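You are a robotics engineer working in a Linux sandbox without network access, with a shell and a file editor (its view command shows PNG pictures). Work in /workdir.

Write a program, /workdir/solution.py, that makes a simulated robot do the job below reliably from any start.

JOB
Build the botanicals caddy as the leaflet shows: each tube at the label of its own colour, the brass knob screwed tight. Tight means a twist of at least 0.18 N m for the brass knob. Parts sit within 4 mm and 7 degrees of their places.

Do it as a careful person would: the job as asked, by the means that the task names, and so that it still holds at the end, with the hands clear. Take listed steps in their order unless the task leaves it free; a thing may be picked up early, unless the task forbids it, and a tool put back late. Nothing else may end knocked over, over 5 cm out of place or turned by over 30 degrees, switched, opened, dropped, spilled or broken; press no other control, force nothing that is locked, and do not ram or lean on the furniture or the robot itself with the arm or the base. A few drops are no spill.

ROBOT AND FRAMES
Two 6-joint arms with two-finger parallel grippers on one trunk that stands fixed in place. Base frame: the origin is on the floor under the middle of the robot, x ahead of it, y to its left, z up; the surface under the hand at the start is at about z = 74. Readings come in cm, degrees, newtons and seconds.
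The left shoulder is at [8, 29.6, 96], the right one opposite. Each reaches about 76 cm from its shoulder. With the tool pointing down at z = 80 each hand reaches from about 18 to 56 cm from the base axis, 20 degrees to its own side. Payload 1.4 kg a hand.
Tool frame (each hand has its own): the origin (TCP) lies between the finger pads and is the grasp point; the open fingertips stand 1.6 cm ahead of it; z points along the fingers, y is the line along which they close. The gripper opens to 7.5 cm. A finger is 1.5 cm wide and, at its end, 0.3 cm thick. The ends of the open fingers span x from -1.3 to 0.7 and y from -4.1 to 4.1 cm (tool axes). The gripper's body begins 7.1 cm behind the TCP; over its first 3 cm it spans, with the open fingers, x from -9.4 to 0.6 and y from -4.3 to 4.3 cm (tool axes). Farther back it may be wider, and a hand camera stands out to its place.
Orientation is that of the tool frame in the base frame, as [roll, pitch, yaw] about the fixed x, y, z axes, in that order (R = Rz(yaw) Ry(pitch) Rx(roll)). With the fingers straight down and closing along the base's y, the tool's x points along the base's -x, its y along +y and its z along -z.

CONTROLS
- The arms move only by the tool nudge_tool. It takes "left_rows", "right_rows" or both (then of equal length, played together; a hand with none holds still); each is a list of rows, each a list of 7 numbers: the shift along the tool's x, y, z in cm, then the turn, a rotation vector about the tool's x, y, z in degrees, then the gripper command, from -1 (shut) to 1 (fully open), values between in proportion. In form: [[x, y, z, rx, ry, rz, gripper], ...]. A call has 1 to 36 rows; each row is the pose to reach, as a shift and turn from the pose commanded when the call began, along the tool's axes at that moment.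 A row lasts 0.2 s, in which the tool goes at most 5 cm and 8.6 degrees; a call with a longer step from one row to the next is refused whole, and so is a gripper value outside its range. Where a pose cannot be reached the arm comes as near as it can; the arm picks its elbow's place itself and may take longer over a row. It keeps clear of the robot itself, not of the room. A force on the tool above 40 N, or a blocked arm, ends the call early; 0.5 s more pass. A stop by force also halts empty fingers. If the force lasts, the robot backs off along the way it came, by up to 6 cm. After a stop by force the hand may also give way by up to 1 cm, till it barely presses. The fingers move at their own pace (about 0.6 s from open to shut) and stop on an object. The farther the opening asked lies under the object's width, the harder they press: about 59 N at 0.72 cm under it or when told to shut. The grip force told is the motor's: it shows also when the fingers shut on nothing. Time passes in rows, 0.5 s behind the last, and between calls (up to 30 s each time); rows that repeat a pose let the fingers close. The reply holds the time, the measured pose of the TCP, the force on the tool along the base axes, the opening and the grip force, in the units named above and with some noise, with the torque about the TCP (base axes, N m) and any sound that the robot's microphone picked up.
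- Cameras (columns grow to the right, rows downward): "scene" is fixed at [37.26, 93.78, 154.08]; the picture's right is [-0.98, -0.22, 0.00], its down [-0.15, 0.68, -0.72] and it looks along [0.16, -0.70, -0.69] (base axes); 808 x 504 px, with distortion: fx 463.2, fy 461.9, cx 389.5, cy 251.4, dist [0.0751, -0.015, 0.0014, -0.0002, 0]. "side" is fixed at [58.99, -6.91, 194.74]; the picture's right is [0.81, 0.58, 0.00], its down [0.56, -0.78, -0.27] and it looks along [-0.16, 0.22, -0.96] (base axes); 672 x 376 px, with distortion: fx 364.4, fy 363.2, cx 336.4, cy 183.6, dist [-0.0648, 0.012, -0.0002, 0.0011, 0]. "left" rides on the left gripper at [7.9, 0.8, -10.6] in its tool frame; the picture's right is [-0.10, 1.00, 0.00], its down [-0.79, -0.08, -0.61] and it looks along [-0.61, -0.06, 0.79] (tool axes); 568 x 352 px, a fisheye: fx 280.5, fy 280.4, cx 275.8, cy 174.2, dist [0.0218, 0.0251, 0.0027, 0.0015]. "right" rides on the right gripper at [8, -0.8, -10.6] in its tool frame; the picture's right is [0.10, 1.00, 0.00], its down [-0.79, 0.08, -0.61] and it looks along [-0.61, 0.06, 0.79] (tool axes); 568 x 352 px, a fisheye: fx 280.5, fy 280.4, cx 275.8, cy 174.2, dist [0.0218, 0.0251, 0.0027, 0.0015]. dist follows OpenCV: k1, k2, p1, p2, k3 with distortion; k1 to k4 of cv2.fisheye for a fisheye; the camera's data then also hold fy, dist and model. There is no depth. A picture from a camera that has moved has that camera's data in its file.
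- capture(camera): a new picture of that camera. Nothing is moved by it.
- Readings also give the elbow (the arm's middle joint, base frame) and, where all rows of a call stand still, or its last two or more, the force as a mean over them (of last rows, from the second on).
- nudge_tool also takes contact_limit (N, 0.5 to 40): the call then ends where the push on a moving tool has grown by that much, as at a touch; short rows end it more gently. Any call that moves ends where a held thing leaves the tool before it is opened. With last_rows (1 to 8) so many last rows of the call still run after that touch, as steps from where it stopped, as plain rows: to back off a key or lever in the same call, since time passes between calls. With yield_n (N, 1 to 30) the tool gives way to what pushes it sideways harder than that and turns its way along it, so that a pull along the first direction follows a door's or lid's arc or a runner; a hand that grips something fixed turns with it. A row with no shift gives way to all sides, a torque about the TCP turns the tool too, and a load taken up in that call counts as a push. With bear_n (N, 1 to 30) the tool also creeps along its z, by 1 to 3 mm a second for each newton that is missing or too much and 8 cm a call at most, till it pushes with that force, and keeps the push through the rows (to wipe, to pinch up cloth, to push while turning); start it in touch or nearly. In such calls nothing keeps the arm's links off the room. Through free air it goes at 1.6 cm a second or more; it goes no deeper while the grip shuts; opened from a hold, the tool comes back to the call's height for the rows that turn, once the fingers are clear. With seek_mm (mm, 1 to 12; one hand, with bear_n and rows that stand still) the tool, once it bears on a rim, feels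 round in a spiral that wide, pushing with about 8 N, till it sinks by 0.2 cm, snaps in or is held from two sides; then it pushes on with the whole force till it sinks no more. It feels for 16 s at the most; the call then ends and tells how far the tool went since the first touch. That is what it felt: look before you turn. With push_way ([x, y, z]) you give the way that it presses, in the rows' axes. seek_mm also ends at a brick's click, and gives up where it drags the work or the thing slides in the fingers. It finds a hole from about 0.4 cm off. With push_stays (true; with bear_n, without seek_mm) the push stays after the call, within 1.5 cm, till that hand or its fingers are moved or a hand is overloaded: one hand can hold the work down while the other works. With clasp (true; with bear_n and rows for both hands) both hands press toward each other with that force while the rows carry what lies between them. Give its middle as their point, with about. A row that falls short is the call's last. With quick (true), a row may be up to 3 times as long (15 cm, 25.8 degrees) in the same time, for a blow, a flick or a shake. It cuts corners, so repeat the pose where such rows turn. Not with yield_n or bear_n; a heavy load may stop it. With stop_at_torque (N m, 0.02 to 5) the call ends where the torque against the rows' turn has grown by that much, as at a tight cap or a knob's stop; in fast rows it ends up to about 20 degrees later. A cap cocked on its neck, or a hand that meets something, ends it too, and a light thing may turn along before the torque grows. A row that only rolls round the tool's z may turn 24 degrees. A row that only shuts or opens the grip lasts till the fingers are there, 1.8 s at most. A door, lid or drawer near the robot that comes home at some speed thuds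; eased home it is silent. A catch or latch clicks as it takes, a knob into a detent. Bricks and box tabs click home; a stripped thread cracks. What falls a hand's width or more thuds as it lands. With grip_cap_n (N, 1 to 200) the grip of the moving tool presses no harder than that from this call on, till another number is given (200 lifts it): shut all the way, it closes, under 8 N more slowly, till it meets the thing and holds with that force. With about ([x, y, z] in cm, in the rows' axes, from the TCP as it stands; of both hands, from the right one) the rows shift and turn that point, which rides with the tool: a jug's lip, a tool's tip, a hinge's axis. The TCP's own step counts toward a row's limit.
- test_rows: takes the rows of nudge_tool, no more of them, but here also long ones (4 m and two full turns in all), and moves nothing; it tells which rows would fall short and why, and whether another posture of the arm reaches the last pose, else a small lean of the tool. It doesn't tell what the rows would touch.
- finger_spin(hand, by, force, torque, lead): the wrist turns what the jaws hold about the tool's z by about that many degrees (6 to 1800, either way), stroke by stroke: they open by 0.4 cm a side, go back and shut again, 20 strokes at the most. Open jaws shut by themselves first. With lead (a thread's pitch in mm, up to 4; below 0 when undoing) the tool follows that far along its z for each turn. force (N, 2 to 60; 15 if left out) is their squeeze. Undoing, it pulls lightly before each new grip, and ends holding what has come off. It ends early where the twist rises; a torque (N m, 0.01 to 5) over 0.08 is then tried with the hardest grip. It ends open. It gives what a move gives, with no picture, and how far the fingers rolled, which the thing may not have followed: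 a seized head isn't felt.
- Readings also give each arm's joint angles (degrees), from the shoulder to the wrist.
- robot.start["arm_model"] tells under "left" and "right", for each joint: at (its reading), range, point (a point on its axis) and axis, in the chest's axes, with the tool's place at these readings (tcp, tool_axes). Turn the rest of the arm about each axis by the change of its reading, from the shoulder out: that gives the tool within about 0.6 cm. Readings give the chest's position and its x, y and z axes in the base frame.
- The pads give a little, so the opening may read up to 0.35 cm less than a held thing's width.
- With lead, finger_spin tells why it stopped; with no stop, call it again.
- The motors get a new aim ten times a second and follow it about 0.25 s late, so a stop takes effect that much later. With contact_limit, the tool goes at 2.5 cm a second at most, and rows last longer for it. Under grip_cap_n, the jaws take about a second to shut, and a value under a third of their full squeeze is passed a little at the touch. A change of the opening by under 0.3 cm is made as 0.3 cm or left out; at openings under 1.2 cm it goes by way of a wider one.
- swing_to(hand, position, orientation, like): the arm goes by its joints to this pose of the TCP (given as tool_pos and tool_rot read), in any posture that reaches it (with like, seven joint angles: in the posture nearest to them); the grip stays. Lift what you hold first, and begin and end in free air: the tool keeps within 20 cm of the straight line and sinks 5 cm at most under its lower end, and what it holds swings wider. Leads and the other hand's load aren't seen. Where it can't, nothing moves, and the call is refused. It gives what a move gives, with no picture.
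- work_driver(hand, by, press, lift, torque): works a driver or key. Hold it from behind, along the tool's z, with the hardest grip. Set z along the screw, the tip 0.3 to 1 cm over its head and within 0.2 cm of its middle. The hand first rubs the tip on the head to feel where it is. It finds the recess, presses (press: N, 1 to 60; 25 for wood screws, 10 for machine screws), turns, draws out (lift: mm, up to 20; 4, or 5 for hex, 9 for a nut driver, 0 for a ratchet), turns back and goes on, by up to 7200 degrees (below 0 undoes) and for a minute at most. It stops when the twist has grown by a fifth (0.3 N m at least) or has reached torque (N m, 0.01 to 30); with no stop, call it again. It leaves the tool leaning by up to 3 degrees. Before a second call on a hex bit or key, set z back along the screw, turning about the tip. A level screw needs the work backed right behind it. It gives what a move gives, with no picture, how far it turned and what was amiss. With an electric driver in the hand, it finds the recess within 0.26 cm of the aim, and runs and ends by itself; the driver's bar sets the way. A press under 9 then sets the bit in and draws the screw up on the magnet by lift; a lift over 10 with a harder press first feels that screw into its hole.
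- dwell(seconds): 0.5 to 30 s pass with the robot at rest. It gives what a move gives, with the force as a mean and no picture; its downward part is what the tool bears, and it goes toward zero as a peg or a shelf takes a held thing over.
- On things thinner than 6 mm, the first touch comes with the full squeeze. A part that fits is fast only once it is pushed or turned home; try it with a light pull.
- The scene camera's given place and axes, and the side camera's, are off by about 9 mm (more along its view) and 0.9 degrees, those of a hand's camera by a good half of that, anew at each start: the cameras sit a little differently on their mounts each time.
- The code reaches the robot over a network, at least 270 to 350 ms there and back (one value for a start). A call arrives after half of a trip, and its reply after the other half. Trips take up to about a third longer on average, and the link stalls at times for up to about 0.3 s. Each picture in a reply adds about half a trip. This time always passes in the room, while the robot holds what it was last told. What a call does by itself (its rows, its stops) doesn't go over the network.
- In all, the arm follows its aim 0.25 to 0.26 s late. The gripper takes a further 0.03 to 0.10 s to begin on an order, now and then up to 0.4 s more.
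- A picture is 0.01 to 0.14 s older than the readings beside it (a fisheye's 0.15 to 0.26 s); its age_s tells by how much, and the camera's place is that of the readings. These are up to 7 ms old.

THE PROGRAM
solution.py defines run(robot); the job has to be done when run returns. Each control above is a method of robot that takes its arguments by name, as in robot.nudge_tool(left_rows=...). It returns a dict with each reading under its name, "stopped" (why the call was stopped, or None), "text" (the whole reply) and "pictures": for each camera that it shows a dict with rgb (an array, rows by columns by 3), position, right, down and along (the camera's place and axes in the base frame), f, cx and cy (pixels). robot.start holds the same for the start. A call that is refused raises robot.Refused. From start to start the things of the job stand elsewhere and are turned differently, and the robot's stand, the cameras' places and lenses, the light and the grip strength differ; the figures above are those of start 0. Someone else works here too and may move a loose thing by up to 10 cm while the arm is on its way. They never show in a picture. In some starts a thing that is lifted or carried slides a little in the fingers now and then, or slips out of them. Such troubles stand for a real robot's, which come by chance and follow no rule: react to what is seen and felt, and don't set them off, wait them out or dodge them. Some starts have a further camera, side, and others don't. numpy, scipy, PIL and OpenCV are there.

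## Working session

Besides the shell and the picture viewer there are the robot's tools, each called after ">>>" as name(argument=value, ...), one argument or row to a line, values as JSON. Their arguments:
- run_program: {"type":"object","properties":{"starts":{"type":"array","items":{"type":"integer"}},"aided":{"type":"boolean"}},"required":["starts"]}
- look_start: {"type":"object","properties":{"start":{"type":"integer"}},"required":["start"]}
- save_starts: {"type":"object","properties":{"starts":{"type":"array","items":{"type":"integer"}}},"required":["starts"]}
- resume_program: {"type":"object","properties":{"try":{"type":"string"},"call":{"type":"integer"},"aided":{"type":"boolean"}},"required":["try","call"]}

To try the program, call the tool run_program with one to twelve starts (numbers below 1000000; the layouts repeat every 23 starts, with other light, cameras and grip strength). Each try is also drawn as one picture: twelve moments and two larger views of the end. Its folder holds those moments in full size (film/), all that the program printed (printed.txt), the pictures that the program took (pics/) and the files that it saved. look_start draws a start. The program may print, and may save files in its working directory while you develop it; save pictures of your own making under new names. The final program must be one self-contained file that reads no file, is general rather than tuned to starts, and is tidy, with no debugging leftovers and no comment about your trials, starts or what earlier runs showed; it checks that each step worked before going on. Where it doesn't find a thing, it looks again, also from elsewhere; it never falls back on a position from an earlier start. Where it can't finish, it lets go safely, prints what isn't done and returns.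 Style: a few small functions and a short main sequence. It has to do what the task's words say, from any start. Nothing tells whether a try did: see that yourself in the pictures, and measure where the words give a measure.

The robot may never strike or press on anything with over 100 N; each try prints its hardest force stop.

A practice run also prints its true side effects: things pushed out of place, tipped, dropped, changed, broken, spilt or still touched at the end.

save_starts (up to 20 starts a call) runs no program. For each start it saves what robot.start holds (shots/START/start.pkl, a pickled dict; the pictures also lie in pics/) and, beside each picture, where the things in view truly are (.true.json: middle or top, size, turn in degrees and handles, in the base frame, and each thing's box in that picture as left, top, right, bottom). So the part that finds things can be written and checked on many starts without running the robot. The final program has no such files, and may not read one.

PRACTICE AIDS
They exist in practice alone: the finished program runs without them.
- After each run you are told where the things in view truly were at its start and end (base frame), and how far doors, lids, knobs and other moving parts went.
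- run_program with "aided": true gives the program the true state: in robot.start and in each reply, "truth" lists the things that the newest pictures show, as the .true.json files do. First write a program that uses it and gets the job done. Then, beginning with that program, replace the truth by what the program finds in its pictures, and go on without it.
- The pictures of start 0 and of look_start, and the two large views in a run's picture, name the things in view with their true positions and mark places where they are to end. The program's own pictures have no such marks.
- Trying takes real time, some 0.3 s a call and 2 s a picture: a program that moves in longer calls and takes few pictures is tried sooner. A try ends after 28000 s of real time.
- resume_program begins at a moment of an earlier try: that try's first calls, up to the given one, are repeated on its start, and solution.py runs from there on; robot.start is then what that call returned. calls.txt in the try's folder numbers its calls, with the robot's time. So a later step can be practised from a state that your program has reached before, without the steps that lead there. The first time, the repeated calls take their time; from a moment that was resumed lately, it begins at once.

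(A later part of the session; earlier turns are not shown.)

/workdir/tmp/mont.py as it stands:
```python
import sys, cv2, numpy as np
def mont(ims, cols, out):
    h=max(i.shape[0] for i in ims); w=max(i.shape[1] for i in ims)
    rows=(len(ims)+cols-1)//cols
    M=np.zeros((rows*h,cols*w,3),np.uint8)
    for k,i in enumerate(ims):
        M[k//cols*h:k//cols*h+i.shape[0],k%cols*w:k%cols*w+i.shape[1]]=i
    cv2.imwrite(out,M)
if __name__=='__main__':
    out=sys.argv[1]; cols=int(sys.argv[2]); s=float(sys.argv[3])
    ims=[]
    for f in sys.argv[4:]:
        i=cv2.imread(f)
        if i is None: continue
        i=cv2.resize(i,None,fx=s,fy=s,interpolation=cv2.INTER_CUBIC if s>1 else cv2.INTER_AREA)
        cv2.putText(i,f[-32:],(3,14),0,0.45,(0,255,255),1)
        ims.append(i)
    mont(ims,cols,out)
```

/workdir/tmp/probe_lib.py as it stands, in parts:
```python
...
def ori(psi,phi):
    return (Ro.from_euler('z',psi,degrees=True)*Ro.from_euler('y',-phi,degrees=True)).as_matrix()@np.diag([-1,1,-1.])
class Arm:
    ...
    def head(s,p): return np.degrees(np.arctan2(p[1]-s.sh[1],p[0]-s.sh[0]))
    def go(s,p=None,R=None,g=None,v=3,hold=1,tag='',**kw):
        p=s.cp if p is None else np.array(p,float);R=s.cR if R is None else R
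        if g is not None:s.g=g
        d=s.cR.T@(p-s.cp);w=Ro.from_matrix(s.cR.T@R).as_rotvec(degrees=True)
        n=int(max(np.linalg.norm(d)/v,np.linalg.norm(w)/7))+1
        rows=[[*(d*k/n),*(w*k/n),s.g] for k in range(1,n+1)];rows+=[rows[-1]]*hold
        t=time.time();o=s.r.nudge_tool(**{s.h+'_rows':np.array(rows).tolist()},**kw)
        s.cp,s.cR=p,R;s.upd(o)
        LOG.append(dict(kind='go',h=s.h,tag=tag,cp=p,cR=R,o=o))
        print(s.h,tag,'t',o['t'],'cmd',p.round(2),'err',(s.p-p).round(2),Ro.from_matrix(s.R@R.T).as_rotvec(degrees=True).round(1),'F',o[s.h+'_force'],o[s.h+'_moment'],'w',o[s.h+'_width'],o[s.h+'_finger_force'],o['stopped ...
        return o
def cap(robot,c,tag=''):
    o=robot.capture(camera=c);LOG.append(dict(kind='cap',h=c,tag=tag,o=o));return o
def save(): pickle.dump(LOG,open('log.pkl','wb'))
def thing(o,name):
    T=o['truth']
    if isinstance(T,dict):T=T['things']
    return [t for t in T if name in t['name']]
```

```bash
cd /workdir; ls runs/003_start1 runs/003_start1/pics | head -30; head -c 6500 runs/003_start1/printed.txt; head -c 1200 runs/003_start1/calls.txt
```

```text
runs/003_start1:
calls.txt
film
film.png
log.pkl
pics
printed.txt
solution.py

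runs/003_start1/pics:
000_left.json
000_left.png
000_right.json
000_right.png
000_scene.json
000_scene.png
000_side.json
000_side.png
002_left.json
002_left.png
004_left.json
004_left.png
007_left.json
007_left.png
009_left.json
009_left.png
011_left.json
011_left.png
014_left.json
014_left.png
<class 'list'> ['Refused', 'start']
left  t 1.5 cmd [ 48.1   4.8 100. ] err [-13.89   2.36  -0.05] [ 0.  -1.1 19.5] F [-4.5, 2.6, -2.4] [0.0, -0.05, 0.03] w 7.49 0.1 None
t: 1.5
left_tool_pos: [34.21, 7.16, 99.95]
left_tool_rot: [179.6, 1.0, 168.6]
left_force: [-4.5, 2.6, -2.4]
left_moment: [0.0, -0.05, 0.03]
left_width: 7.49
left_finger_force: 0.1
left_joint angles: [36.4, 30.1, 0.0, 61.7, 87.4, 90.8, 25.0]
left_elbow: [18.28, 20.9, 118.79]
left hand out of reach, approached as far as the arm can: row 4 (row 4: joint 4 at its end (1 is at the shoulder); short by 2.8 cm and 4.0 degrees)
right_tool_pos: [36.57, -21.18, 96.03]
right_tool_rot: [179.6, 0.1, 180.0]
right_force: [0.3, 0.7, 0.2]
right_moment: [-0.01, -0.01, 0.0]
right_width: 7.49
right_finger_force: 0.1
right_joint angles: [14.0, 19.4, 0.0, 86.2, 74.2, 89.7, 14.0]
right_elbow: [16.4, -27.4, 120.91]
left joints allow a turn about the tool's z of: [150.0, -90.0]
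chest position: [0.01, 0.01, 95.98]
chest axes: [[1.0, 0.0, 0.0], [0.0, 1.0, 0.0], [0.0, 0.0, 1.0]] dict_keys(['stopped', 'text', 't', 'left_tool_pos', 'left_tool_rot', 'left_force', 'left_moment', 'left_width', 'left_finger_force', 'left_joint angles', 'left_elbow', 'left hand out of reach, approached as far as the arm can', 'right_tool_pos', 'right_tool_rot', 'right_force', 'right_moment', 'right_width', 'right_finger_force', 'right_joint angles', 'right_elbow', "left joints allow a turn about the tool's z of", 'chest position', 'chest axes', 'truth', 'pictures']) []
taken dict_keys(['stopped', 'text', 'taken', 'truth', 'pictures'])
left  t 3.7 cmd [48.1  4.8 92. ] err [-1.346e+01  2.180e+00  1.000e-02] [-0.1 -1.1 19.5] F [3.2, -3.3, 1.3] [0.05, 0.0, -0.01] w 7.49 0.1 None
left  t 6.2 cmd [37.8  10.96 96.  ] err [-14.62  -1.47  -0.69] [-0.1 -0.9 19.1] F [2.0, -0.5, 0.7] [0.02, -0.07, -0.03] w 7.49 0.0 None
left  t 8.8 cmd [48.1  4.8 92. ] err [-13.84   2.2   -0.67] [-0.   0.2 19.1] F [2.3, -1.9, 0.4] [-0.01, 0.03, 0.03] w 7.49 0.0 None
left  t 10.9 cmd [48.1  4.8 92. ] err [-13.53   2.29  -0.49] [-0.   0.2 19.2] F [1.7, -1.5, 1.5] [-0.01, 0.05, -0.03] w 7.49 0.0 None
left  t 13.0 cmd [48.1  4.8 92. ] err [-13.6    2.24  -0.59] [-0.1  0.1 19.5] F [2.2, -2.0, 0.5] [0.01, 0.05, -0.03] w 7.49 0.2 None
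left  t 15.1 cmd [41.24  8.91 94.  ] err [-14.6   -0.05  -1.12] [ 0.8 -0.8 19.7] F [0.2, 0.4, -1.8] [0.03, -0.07, -0.01] w 7.49 0.1 None
left  t 17.2 cmd [41.24  8.91 82.  ] err [-14.3   -0.46   0.05] [-0.6 -1.2 19.4] F [-1.3, -0.7, 1.9] [0.02, -0.01, 0.05] w 7.49 0.1 None
left  t 19.7 cmd [41.24  8.91 96.  ] err [-14.65   0.08  -1.03] [ 0.7 -0.3 19.3] F [0.2, 0.4, -1.8] [-0.02, -0.05, -0.03] w 7.49 0.0 None
left  t 22.3 cmd [48.9 28.8 95. ] err [-21.63   1.19  -0.32] [ 0.1 -0.4 19.2] F [1.1, -2.0, 1.1] [0.01, 0.01, 0.02] w 7.49 0.1 None
left  t 24.2 cmd [48.9 28.8 86. ] err [-2.134e+01  1.140e+00  1.000e-02] [-0.2 -1.2 19.1] F [-0.4, 0.3, 1.6] [0.01, 0.06, 0.01] w 7.49 0.0 None
left  t 25.9 cmd [48.9 28.8 79. ] err [-21.23   1.2    2.88] [-0.2 -1.3 19.2] F [0.0, -0.2, 1.5] [-0.01, 0.09, 0.03] w 7.49 0.0 None
left  t 28.4 cmd [48.9 28.8 92. ] err [-21.85   1.23   1.88] [ 0.1 -0.2 19.3] F [0.9, 0.0, -1.4] [0.0, -0.03, 0.04] w 7.49 0.1 None
left  t 30.6 cmd [63.  37.2 95. ] err [-25.21   5.21   2.52] [ 0.2 -0.7 19.4] F [-2.9, -1.4, -1.7] [0.05, -0.03, 0.04] w 7.49 0.0 None
left  t 32.5 cmd [63.  37.2 84. ] err [-24.9    5.45   3.2 ] [ 0.4 -1.2 19.4] F [0.3, -1.2, 1.2] [0.01, 0.02, -0.01] w 7.49 0.0 None
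left  t 34.4 cmd [63.  37.2 80. ] err [-24.76   5.46   3.19] [ 0.3 -1.1 19.2] F [0.1, -1.1, 1.5] [0.0, 0.04, 0.01] w 7.49 0.1 None
left  t 36.9 cmd [63.  37.2 92. ] err [-25.49   5.2    1.83] [ 0.1  0.4 19.4] F [-1.5, -1.4, -1.6] [0.05, -0.08, 0.0] w 7.49 0.1 None
left  t 38.9 cmd [32.7 28.9 92. ] err [-7.1   5.08  2.72] [-0.3 -1.4 24.2] F [2.2, 2.6, 0.1] [-0.04, -0.06, -0.05] w 7.49 0.0 None
left  t 40.0 cmd [32.7 28.9 82. ] err [-7.12  5.05 12.73] [-0.4 -1.4 24.1] F [0.7, 0.3, 1.4] [-0.04, -0.08, -0.03] w 7.49 0.0 None
left  t 41.5 cmd [32.7 28.9 77.3] err [-7.13  5.05 17.42] [-0.4 -1.4 24.1] F [0.6, 0.5, 0.9] [0.01, -0.04, 0.0] w 7.49 0.0 None
left  t 44.2 cmd [32.7 28.9 77.3] err [-7.23  5.04 17.35] [-0.3 -1.2 24.1] F [1.0, 1.2, 1.5] [-0.04, -0.04, 0.03] w 0.0 41.9 None
left  t 47.5 cmd [32.7 28.9 95. ] err [-7.71  5.12 16.86] [-0.  -0.8 24.2] F [-1.1, -0.4, -2.4] [0.02, -0.05, -0.02] w 0.0 42.5 None
[{'name': 'walnut sleeve', 'centre': [66.1, 24.4, 76.1], 'size': [2.4, 2.4, 4.2], 'yaw': -111.0, 'tilt': 0, 'foot_top_z': [74.0, 78.2]}, {'name': 'walnut sleeve', 'centre': [32.7, 28.9, 76.1], 'size': [2.4, 2.4, 4.2], 'yaw': 119.0, 'tilt': 0, 'foot_top_z': [74.0, 78.2]}]
left  t 50.8 cmd [48.1  4.8 95. ] err [ 0.14 14.33 17.33] [-0.4 -1.9 25.9] F [-5.1, 1.8, -4.6] [-0.01, -0.08, 0.06] w 0.0 42.3 None
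left  t 52.1 cmd [48.1  4.8 93. ] err [ 0.33 14.27 16.66] [ 0.4 -0.5 25.9] F [4.6, -1.8, 4.4] [0.0, 0.01, 0.05] w 0.0 42.7 None
[{'name': 'walnut sleeve', 'centre': [66.1, 24.4, 76.1], 'size': [2.4, 2.4, 4.2], 'yaw': -111.0, 'tilt': 0, 'foot_top_z': [74.0, 78.2]}, {'name': 'walnut sleeve', 'centre': [32.7, 28.9, 76.1], 'size': [2.4, 2.4, 4.2], 'yaw': 119.0, 'tilt': 0, 'foot_top_z': [74.0, 78.2]}]
right  t 55.0 cmd [ 54.7 -19.8  96. ] err [-0.39  0.06  0.17] [-0.3  0.6 -0.2] F [-4.9, 0.0, -1.3] [0.0, 0.05, -0.04] w 7.49 0.0 None
right  t 57.1 cmd [ 54.7 -19.8  88. ] err [0.11 0.06 0.87] [-0.  -0.7 -0.1] F [1.2, 0.4, 1.0] [-0.01, 0.04, -0.06] w 7.49 0.1 None
right  t 59.4 cmd [ 54.7 -19.8  98. ] err [-0.19  0.08 -0.82] [-0.4  0.9 -0. ] F [-1.5, 0.0, -1.8] [0.02, -0.03, -0.02] w 7.49 0.0 None
right  t 61.9 cmd [45.1 -4.2 92. ] err [0.3  0.01 0.36] [-0.1 -0.1 -0.8] F [2.9, 0.9, 1.3] [-0.03, 0.03, -0.03] w 7.49 0.1 None
1 1.5 s nudge_tool
2 1.9 s capture
3 3.7 s nudge_tool
4 4.0 s capture
5 6.2 s nudge_tool
6 6.6 s capture
7 8.8 s nudge_tool
8 9.1 s capture
9 10.9 s nudge_tool
10 11.2 s capture
11 13.0 s nudge_tool
12 13.3 s capture
13 15.1 s nudge_tool
14 17.2 s nudge_tool
15 17.5 s capture
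16 19.7 s nudge_tool
17 22.3 s nudge_tool
18 24.2 s nudge_tool
19 24.5 s capture
20 25.9 s nudge_tool
21 26.2 s capture
22 28.4 s nudge_tool
23 30.6 s nudge_tool
24 32.5 s nudge_tool
25 32.8 s capture
26 34.4 s nudge_tool
27 34.7 s capture
28 36.9 s nudge_tool
29 38.9 s nudge_tool
30 40.0 s nudge_tool
31 40.3 s capture
32 41.5 s nudge_tool
33 41.8 s capture
34 44.2 s nudge_tool
35 44.6 s capture
36 45.1 s capture
37 47.5 s nudge_tool
38 47.8 s capture
39 50.8 s nudge_tool
40 52.1 s nudge_tool
41 52.4 s capture
42 55.0 s nudge_tool
43 55.3 s capture
44 57.1 s nudge_tool
45 57.4 s capture
46 59.4 s nudge_tool
47 61.9 s nudge_tool
48 62.2 s capture
49 62.7 s capture
50 63.2 s capture
51 63.7 s capture
```

```bash
cd /workdir; cat >> tmp/probe_lib.py <<'E'
def ik(h,p,R):
    sg=1 if h=='left' else -1
    W=p-R@[4.4,0,16.65]-np.array([6,30*sg,96])
    a=np.arctan2(W[1],W[0]);u=np.array([np.cos(a),np.sin(a),0]);n=np.array([-u[1],u[0],0])
    z=R[:,2];pit=np.arctan2(z@u,z[2])%(2*np.pi)
    r=W@u-2-7.4*np.sin(pit);hh=W[2]-7.4*np.cos(pit)
    c=(r*r+hh*hh-26.4**2-25.22**2)/(2*26.4*25.22)
    if abs(c)>1:return None
    e=np.arccos(c);q2=np.arctan2(r,hh)-np.arctan2(25.22*np.sin(e),26.4+25.22*c);q3=e+np.radians(13.78)
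    q5=np.arcsin(z@n);a5=np.cross(z,n);a5/=np.linalg.norm(a5)
    q6=np.arctan2(R[:,1]@a5,-R[:,0]@a5)
    return np.degrees([-sg*a,q2,q3,pit-q2-q3,np.pi/2+sg*q5,-sg*q6])
RNG=np.array([[-148,173],[-88,118],[2,175],[-88,88],[2,178],[-118,118]])
def reach(h,p,R):
    q=ik(h,np.array(p,float),R)
    return q is not None and (q>RNG[:,0]+2).all() and (q<RNG[:,1]-2).all()
E
python3 - <<'E'
import sys;sys.path.insert(0,'tmp')
from probe_lib import *
for l in pickle.load(open('runs/003_start1/log.pkl','rb')):
    if l['kind']=='go':
        o=l['o'];h=l['h']
        q=ik(h,np.array(o[h+'_tool_pos']),Ro.from_euler('xyz',o[h+'_tool_rot'],degrees=True).as_matrix())
        ex=[k+':'+str(o[k]) for k in o if ' ' in k and 'joint' not in k and 'chest' not in k]
        if ex or h=='right':print(h,(q-np.array(o[h+'_joint angles'])[[0,1,3,4,5,6]]).round(1),o[h+'_joint angles'],ex)
E
sed -i "s/        if g is not None:s.g=g/        if g is not None:s.g=g\n        if not reach(s.h,p,R): print('UNREACHABLE',p);return s.o/" tmp/probe_lib.py
cat tmp/probe_lib.py > solution.py; cat >> solution.py <<'E'
def run(robot):
  try:
    L=Arm(robot,'left');R=Arm(robot,'right')
    b=np.array(thing(robot.start,'caddy base')[0]['centre']);b[2]=0
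    for phi,z,back in ((0,94,9),(15,98,0),(15,92,0),(30,92,0),(45,92,0),(30,82,8)):
        h=L.head(b);u=np.array([np.cos(np.radians(h)),np.sin(np.radians(h)),0])
        if z<90:L.go(b+[0,0,94]-back*u,ori(h,phi))
        L.go(b+[0,0,z]-back*u,ori(h,phi));cap(robot,'left')
    L.go(L.cp+[0,0,14])
    for nm,zs in (('plate',(86,79)),('knob',(84,80))):
        p=np.array(thing(robot.start,nm)[0]['centre']);p[2]=0
        L.go(p+[0,0,92],ori(L.head(p),35))
        for z in zs:
            L.go(p+[0,0,z]);cap(robot,'left')
        L.go(p+[0,0,92])
    p=np.array(min(thing(robot.start,'sleeve'),key=lambda t:t['centre'][0])['centre']);p[2]=0
    L.go(p+[0,0,92],ori(L.head(p),20))
    for z in (82,76.8):
        L.go(p+[0,0,z]);cap(robot,'left')
    L.go(g=-1,hold=3);cap(robot,'left');cap(robot,'scene')
    L.go(p+[0,0,95]);print(thing(cap(robot,'left'),'sleeve'))
    for dp,psi,phi in (([0,0,95],0,20),([0,0,93],0,20),([0,0,95],0,45),([0,0,95],40,30),([0,0,95],-30,30),([0,0,93],0,20)):
        L.go(b+dp,ori(L.head(b)+psi,phi));print(thing(cap(robot,'left'),'sleeve'))
    p=np.array(thing(robot.start,'red-')[0]['centre']);p[2]=0
    R.go(p+[0,0,96],ori(R.head(p),30));cap(robot,'right')
    R.go(p+[0,0,88],ori(R.head(p),30));cap(robot,'right')
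    R.go(p+[0,0,83],ori(R.head(p),30));cap(robot,'right')
    R.go(g=-1,hold=3);print(thing(cap(robot,'right'),'red-'))
    R.go(p+[0,0,98],ori(R.head(p),30));print(thing(cap(robot,'right'),'red-'))
    R.go(b+[-3,-9,98],ori(60,30));print(thing(cap(robot,'right'),'red-'))
    R.go(b+[-3,-9,92],ori(60,30));print(thing(cap(robot,'right'),'red-'));cap(robot,'left');cap(robot,'scene');cap(robot,'side')
  finally: save()
E
```

```text
left [ 0.   0.1 -0.1  0.1 -0.   0. ] [36.4, 30.1, 0.0, 61.7, 87.4, 90.8, 25.0] ['left hand out of reach, approached as far as the arm can:row 4 (row 4: joint 4 at its end (1 is at the shoulder); short by 2.8 cm and 4.0 degrees)']
left [-0.  -0.   0.   0.  -0.  -0.1] [4.7, -17.1, 0.0, 161.4, 6.2, 101.1, 19.5] ["left hand out of reach, approached as far as the arm can:row 2 (row 2: the arm would meet the robot's body; short by 0.6 cm and 0.0 degrees)"]
left [ 0.1 -0.  -0.   0.   0.1  0.1] [-8.8, -36.8, 0.0, 139.6, 46.5, 96.2, 11.4] ["left hand out of reach, approached as far as the arm can:row 6 (row 6: the arm would meet the robot's body; short by 1.9 cm and 1.0 degrees)"]
left [-0.   0.  -0.   0.1  0.   0.1] [-8.7, -36.9, 0.0, 139.6, 46.5, 96.2, 11.4] ["left hand out of reach, approached as far as the arm can:row 1 (row 1: the arm would meet the robot's body; short by 2.5 cm and 0.0 degrees)"]
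left [-0.  -0.  -0.   0.1  0.   0.1] [-8.7, -36.9, 0.0, 139.6, 46.5, 96.2, 11.4] ["left hand out of reach, approached as far as the arm can:row 1 (row 1: the arm would meet the robot's body; short by 2.4 cm and 0.0 degrees)"]
left [ 0.1  0.  -0.1  0.1  0.   0. ] [-8.8, -37.0, 0.0, 139.8, 46.6, 96.2, 11.4] ['left_mean force:[0.91, 0.53, 1.14]', 'right_mean force:[-0.19, -0.19, 0.34]']
left [ 0.   0.1 -0.1  0.  -0.  -0. ] [15.7, 31.4, 0.0, 31.3, 85.9, 95.8, 9.1] ['left hand out of reach, approached as far as the arm can:row 10 (row 10: joint 4 at its end (1 is at the shoulder); short by 1.1 cm and 1.0 degrees)']
right [-0.  -0.  -0.1  0.1  0.1  0. ] [12.1, 32.6, 0.0, 68.9, 49.1, 90.3, 0.3] []
right [ 0.1  0.   0.   0.  -0.   0. ] [11.9, 34.3, 0.0, 83.2, 31.7, 90.3, 0.1] []
right [ 0.  -0.1  0.2 -0.1 -0.   0. ] [12.0, 33.9, 0.0, 64.4, 52.8, 90.3, 0.1] []
right [ 0.   0.   0.  -0.1 -0.1 -0. ] [29.7, 25.2, 0.0, 90.1, 33.3, 73.8, -24.9] []
```

>>> run_program(
  starts=[1],
  aided=true,
)

```text
start 1: the program ran to its end; ended at 82 s after 64 calls; force stops 0; side effects: bc sleeve2 is still touched; bc hibiscus is still touched; picture: runs/004_start1/film.png
truly, at the start (base frame, cm): marble caddy base middle [48.1, 4.8, 81.1], turned -90.0 degrees; walnut sleeve middle [66.1, 24.4, 76.1], turned -111.0 degrees; walnut sleeve middle [32.7, 28.9, 76.1], turned 119.0 degrees; bamboo guide plate middle [48.9, 28.8, 75.2], turned -78.0 degrees; blue-capped pea flower tube middle [35.6, -22.6, 79.8], turned -152.0 degrees; red-capped hibiscus tube middle [54.7, -19.8, 79.8], turned -103.0 degrees; yellow-capped chamomile tube middle [39.0, -18.1, 79.8], turned -134.0 degrees; purple-capped lavender tube middle [54.4, -14.2, 79.8], turned -85.0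 degrees; green-capped mint tube middle [42.4, -13.6, 79.8], turned -116.0 degrees; pink-capped rose tube middle [32.3, -27.0, 79.8], turned -107.0 degrees; orange-capped calendula tube middle [54.9, -25.4, 79.8], turned -58.0 degrees; brass knob middle [63.0, 37.2, 75.8], turned 131.0 degrees; bamboo tube holder middle [37.3, -20.3, 75.3], turned -127.0 degrees; bamboo tube holder middle [54.7, -19.8, 75.3], turned -87.0 degrees; leaflet middle [72.8, -6.3, 87.3], turned -88.0 degrees
truly, at the end (base frame, cm): marble caddy base middle [48.1, 4.8, 81.1], turned -90.0 degrees; walnut sleeve middle [66.1, 24.4, 76.1], turned -111.0 degrees; walnut sleeve middle [47.6, 6.9, 90.5], turned 76.0 degrees; bamboo guide plate middle [48.9, 28.8, 75.2], turned -78.0 degrees; blue-capped pea flower tube middle [35.6, -22.6, 79.8], turned -152.0 degrees; red-capped hibiscus tube middle [46.1, -4.1, 89.3], turned -56.0 degrees; yellow-capped chamomile tube middle [39.0, -18.1, 79.8], turned -134.0 degrees; purple-capped lavender tube middle [53.8, -14.3, 79.8], turned -85.0 degrees; green-capped mint tube middle [42.4, -13.6, 79.8], turned -116.0 degrees; pink-capped rose tube middle [32.3, -27.0, 79.8], turned -107.0 degrees; orange-capped calendula tube middle [54.4, -25.5, 79.8], turned -58.0 degrees; brass knob middle [63.0, 37.2, 75.8], turned 131.0 degrees; bamboo tube holder middle [54.1, -19.9, 75.3], turned -87.0 degrees; bamboo tube holder middle [37.3, -20.3, 75.3], turned -127.0 degrees; leaflet middle [72.8, -6.3, 87.3], turned -88.0 degrees
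: 0, 'foot_top_z': [74.0, 78.2]}, {'name': 'walnut sleeve', 'centre': [47.6, 5.4, 94.1], 'size': [2.4, 2.4, 4.2], 'yaw': 114.0, 'tilt': 12, 'foot_top_z': [91.8, 96.4]}]
left  t 60.7 cmd [48.1  4.8 95. ] err [-0.15 -0.05  0.23] [ 0.2 -0.5  0.6] F [-3.6, 1.5, -2.1] [0.02, -0.04, 0.03] w 2.13 55.0 None
[{'name': 'walnut sleeve', 'centre': [66.1, 24.4, 76.1], 'size': [2.4, 2.4, 4.2], 'yaw': -111.0, 'tilt': 0, 'foot_top_z': [74.0, 78.2]}, {'name': 'walnut sleeve', 'centre': [48.1, 5.2, 94.0], 'size': [2.4, 2.4, 4.2], 'yaw': 46.0, 'tilt': 8, 'foot_top_z': [91.7, 96.2]}]
left  t 63.3 cmd [48.1  4.8 93. ] err [-0.04  0.    0.29] [-0.8 -0.4 -0.4] F [-4.9, 3.2, -2.1] [-0.03, -0.01, -0.06] w 2.13 55.0 None
[{'name': 'walnut sleeve', 'centre': [66.1, 24.4, 76.1], 'size': [2.4, 2.4, 4.2], 'yaw': -111.0, 'tilt': 0, 'foot_top_z': [74.0, 78.2]}, {'name': 'walnut sleeve', 'centre': [47.9, 5.6, 92.3], 'size': [2.4, 2.4, 4.2], 'yaw': 75.0, 'tilt': 3, 'foot_top_z': [90.1, 94.5]}]
right  t 66.2 cmd [ 54.7 -19.8  96. ] err [-0.57  0.09  0.24] [-0.2  0.5 -0.2] F [-5.2, -1.4, -0.9] [-0.01, 0.0, -0.05] w 7.49 0.1 None
right  t 68.3 cmd [ 54.7 -19.8  88. ] err [0.13 0.17 0.78] [ 0.  -0.6 -0.2] F [1.1, 0.1, 1.2] [-0.06, 0.04, -0.04] w 7.49 0.0 None
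right  t 70.3 cmd [ 54.7 -19.8  83. ] err [0.24 0.15 0.68] [ 0.  -0.5 -0.2] F [0.8, -0.2, 2.1] [0.01, 0.04, -0.01] w 7.49 0.0 None
right  t 72.8 cmd [ 54.7 -19.8  83. ] err [0.18 0.1  0.52] [ 0.1 -0.5 -0.2] F [0.3, 0.4, 2.1] [-0.04, 0.08, -0.03] w 2.47 55.4 None
[{'name': 'red-capped hibiscus tube', 'centre': [54.7, -19.7, 79.9], 'size': [2.6, 2.6, 10.5], 'yaw': -103.0, 'tilt': 2, 'foot_top_z': [74.6, 85.2]}]
right  t 75.3 cmd [ 54.7 -19.8  98. ] err [-0.06  0.13 -0.84] [-0.2  0.8 -0.1] F [-1.4, -0.9, -2.6] [-0.01, -0.06, -0.01] w 2.52 55.1 None
[{'name': 'red-capped hibiscus tube', 'centre': [54.4, -19.8, 93.5], 'size': [2.6, 2.6, 10.5], 'yaw': -103.0, 'tilt': 2, 'foot_top_z': [88.2, 98.8]}]
right  t 78.3 cmd [45.1 -4.2 98. ] err [-0.04 -0.17 -0.7 ] [-0.6  0.5 -0.7] F [0.8, -0.4, -1.9] [-0.01, -0.09, 0.0] w 2.5 55.4 None
[{'name': 'red-capped hibiscus tube', 'centre': [45.2, -4.8, 93.5], 'size': [2.6, 2.6, 10.5], 'yaw': -56.0, 'tilt': 3, 'foot_top_z': [88.2, 98.8]}]
right  t 80.4 cmd [45.1 -4.2 92. ] err [0.68 0.43 1.1 ] [ 1.3 -2.  -0.2] F [2.8, 1.2, 2.9] [0.16, -0.16, -0.02] w 2.5 55.5 None
[{'name': 'red-capped hibiscus tube', 'centre': [46.1, -4.1, 89.3], 'size': [2.6, 2.6, 10.5], 'yaw': -56.0, 'tilt': 3, 'foot_top_z': [84.0, 94.7]}]
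```

```bash
cd /workdir; python3 - <<'E'
import sys;sys.path.insert(0,'tmp')
from probe_lib import *
np.set_printoptions(suppress=True,precision=2)
for i,l in enumerate(pickle.load(open('runs/004_start1/log.pkl','rb'))):
    o=l['o'];h=l['h']
    if l['kind']=='go':
        last=o
        if h=='left':print(i+1,l['cp'],np.array(o[h+'_tool_pos'])-l['cp'],o[h+'_tool_rot'],o[h+'_width'])
    elif i>30 and h=='left':
        print('     ',[(t['centre'],t['tilt'],t['yaw']) for t in thing(o,'sleeve') if t['centre'][0]<60])
E
ls runs/004_start1/pics/*.png | xargs -n1 basename | tr '\n' ' '; python3 tmp/mont.py tmp/a.png 3 1 $(ls runs/004_start1/pics/*left.png | tail -n +2 | head -15);  python3 tmp/mont.py tmp/b.png 3 1 $(ls runs/004_start1/pics/*left.png | tail -n +17 ) $(ls runs/004_start1/pics/*right.png | tail -n +2 )
```

```text
1 [40.38  9.42 94.  ] [-0.18 -0.02  0.23] [179.6, 0.5, 149.0] 7.49
4 [48.1  4.8 92. ] [-0.27  0.01  0.44] [179.9, 14.7, 149.2] 7.49
6 [48.1  4.8 92. ] [-0.08 -0.03 -0.49] [180.0, 29.0, 149.2] 7.49
8 [48.1  4.8 92. ] [-0.03 -0.1  -0.41] [-179.9, 44.2, 149.2] 7.49
10 [41.24  8.91 94.  ] [-0.13  0.09 -0.72] [179.9, 28.9, 149.0] 7.49
11 [41.24  8.91 82.  ] [ 0.15 -0.23  0.53] [179.9, 30.7, 149.0] 7.49
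13 [41.24  8.91 96.  ] [-0.23  0.08 -0.83] [179.9, 29.0, 149.0] 7.49
14 [48.9 28.8 92. ] [-0.22  0.04  0.28] [179.5, 34.8, 177.6] 7.49
15 [48.9 28.8 86. ] [0.29 0.02 0.78] [179.7, 35.7, 178.0] 7.49
17 [48.9 28.8 79. ] [0.21 0.03 0.73] [179.8, 35.7, 178.0] 7.49
19 [48.9 28.8 92. ] [-0.3  -0.08 -0.74] [179.8, 33.9, 178.1] 7.49
20 [63.  37.2 92. ] [-0.15 -0.31  0.48] [179.9, 35.6, -173.2] 7.49
21 [63.  37.2 84. ] [ 0.18 -0.18  0.83] [179.9, 35.8, -173.2] 7.49
23 [63.  37.2 80. ] [ 0.22 -0.17  0.88] [179.9, 35.7, -173.2] 7.49
25 [63.  37.2 92. ] [-0.35 -0.28 -1.4 ] [179.9, 33.6, -173.1] 7.49
26 [32.7 28.9 92. ] [ 0.34 -0.09  0.13] [-179.9, 20.3, 177.4] 7.49
27 [32.7 28.9 82. ] [ 0.32 -0.18  0.32] [-179.8, 20.6, 177.4] 7.49
29 [32.7 28.9 76.8] [ 0.3  -0.25  0.39] [-179.8, 20.6, 177.5] 7.49
31 [32.7 28.9 76.8] [ 0.34 -0.28  0.34] [-179.5, 20.9, 177.5] 2.13
      [([32.5, 28.8, 76.1], 2, 103.0)]
34 [32.7 28.9 95. ] [-0.24 -0.33 -0.53] [-179.6, 19.2, 177.5] 2.13
      [([31.7, 28.9, 93.5], 3, 103.0)]
36 [48.1  4.8 95. ] [-0.01  0.41  0.32] [179.8, 20.5, 149.7] 2.13
      [([47.9, 6.0, 94.3], 4, 76.0)]
38 [48.1  4.8 93. ] [0.05 0.21 0.3 ] [179.8, 20.2, 149.5] 2.13
      [([47.9, 5.9, 92.3], 4, 76.0)]
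40 [48.1  4.8 95. ] [ 0.02  0.13 -0.52] [-179.9, 43.8, 149.7] 2.13
      [([48.3, 5.5, 92.9], 23, 75.0)]
42 [48.1  4.8 95. ] [-0.13  0.08  0.18] [-179.5, 30.2, -171.1] 2.13
      [([47.6, 5.4, 94.1], 12, 114.0)]
44 [48.1  4.8 95. ] [-0.15 -0.05  0.23] [179.4, 30.1, 119.4] 2.13
      [([48.1, 5.2, 94.0], 8, 46.0)]
46 [48.1  4.8 93. ] [-0.04  0.    0.29] [-179.5, 20.7, 148.9] 2.13
      [([47.9, 5.6, 92.3], 3, 75.0)]
      [([47.6, 6.9, 90.5], 7, 76.0)]
000_left.png 000_right.png 000_scene.png 000_side.png 002_left.png 003_left.png 005_left.png 008_left.png 010_left.png 014_left.png 019_left.png 021_left.png 026_left.png 029_left.png 034_left.png 036_left.png 039_left.png 040_scene.png 042_left.png 045_left.png 047_left.png 049_left.png 052_left.png 054_left.png 057_left.png 059_right.png 062_right.png 064_right.png 066_right.png 069_right.png 071_right.png 074_right.png 075_left.png 076_scene.png 077_side.png 
```

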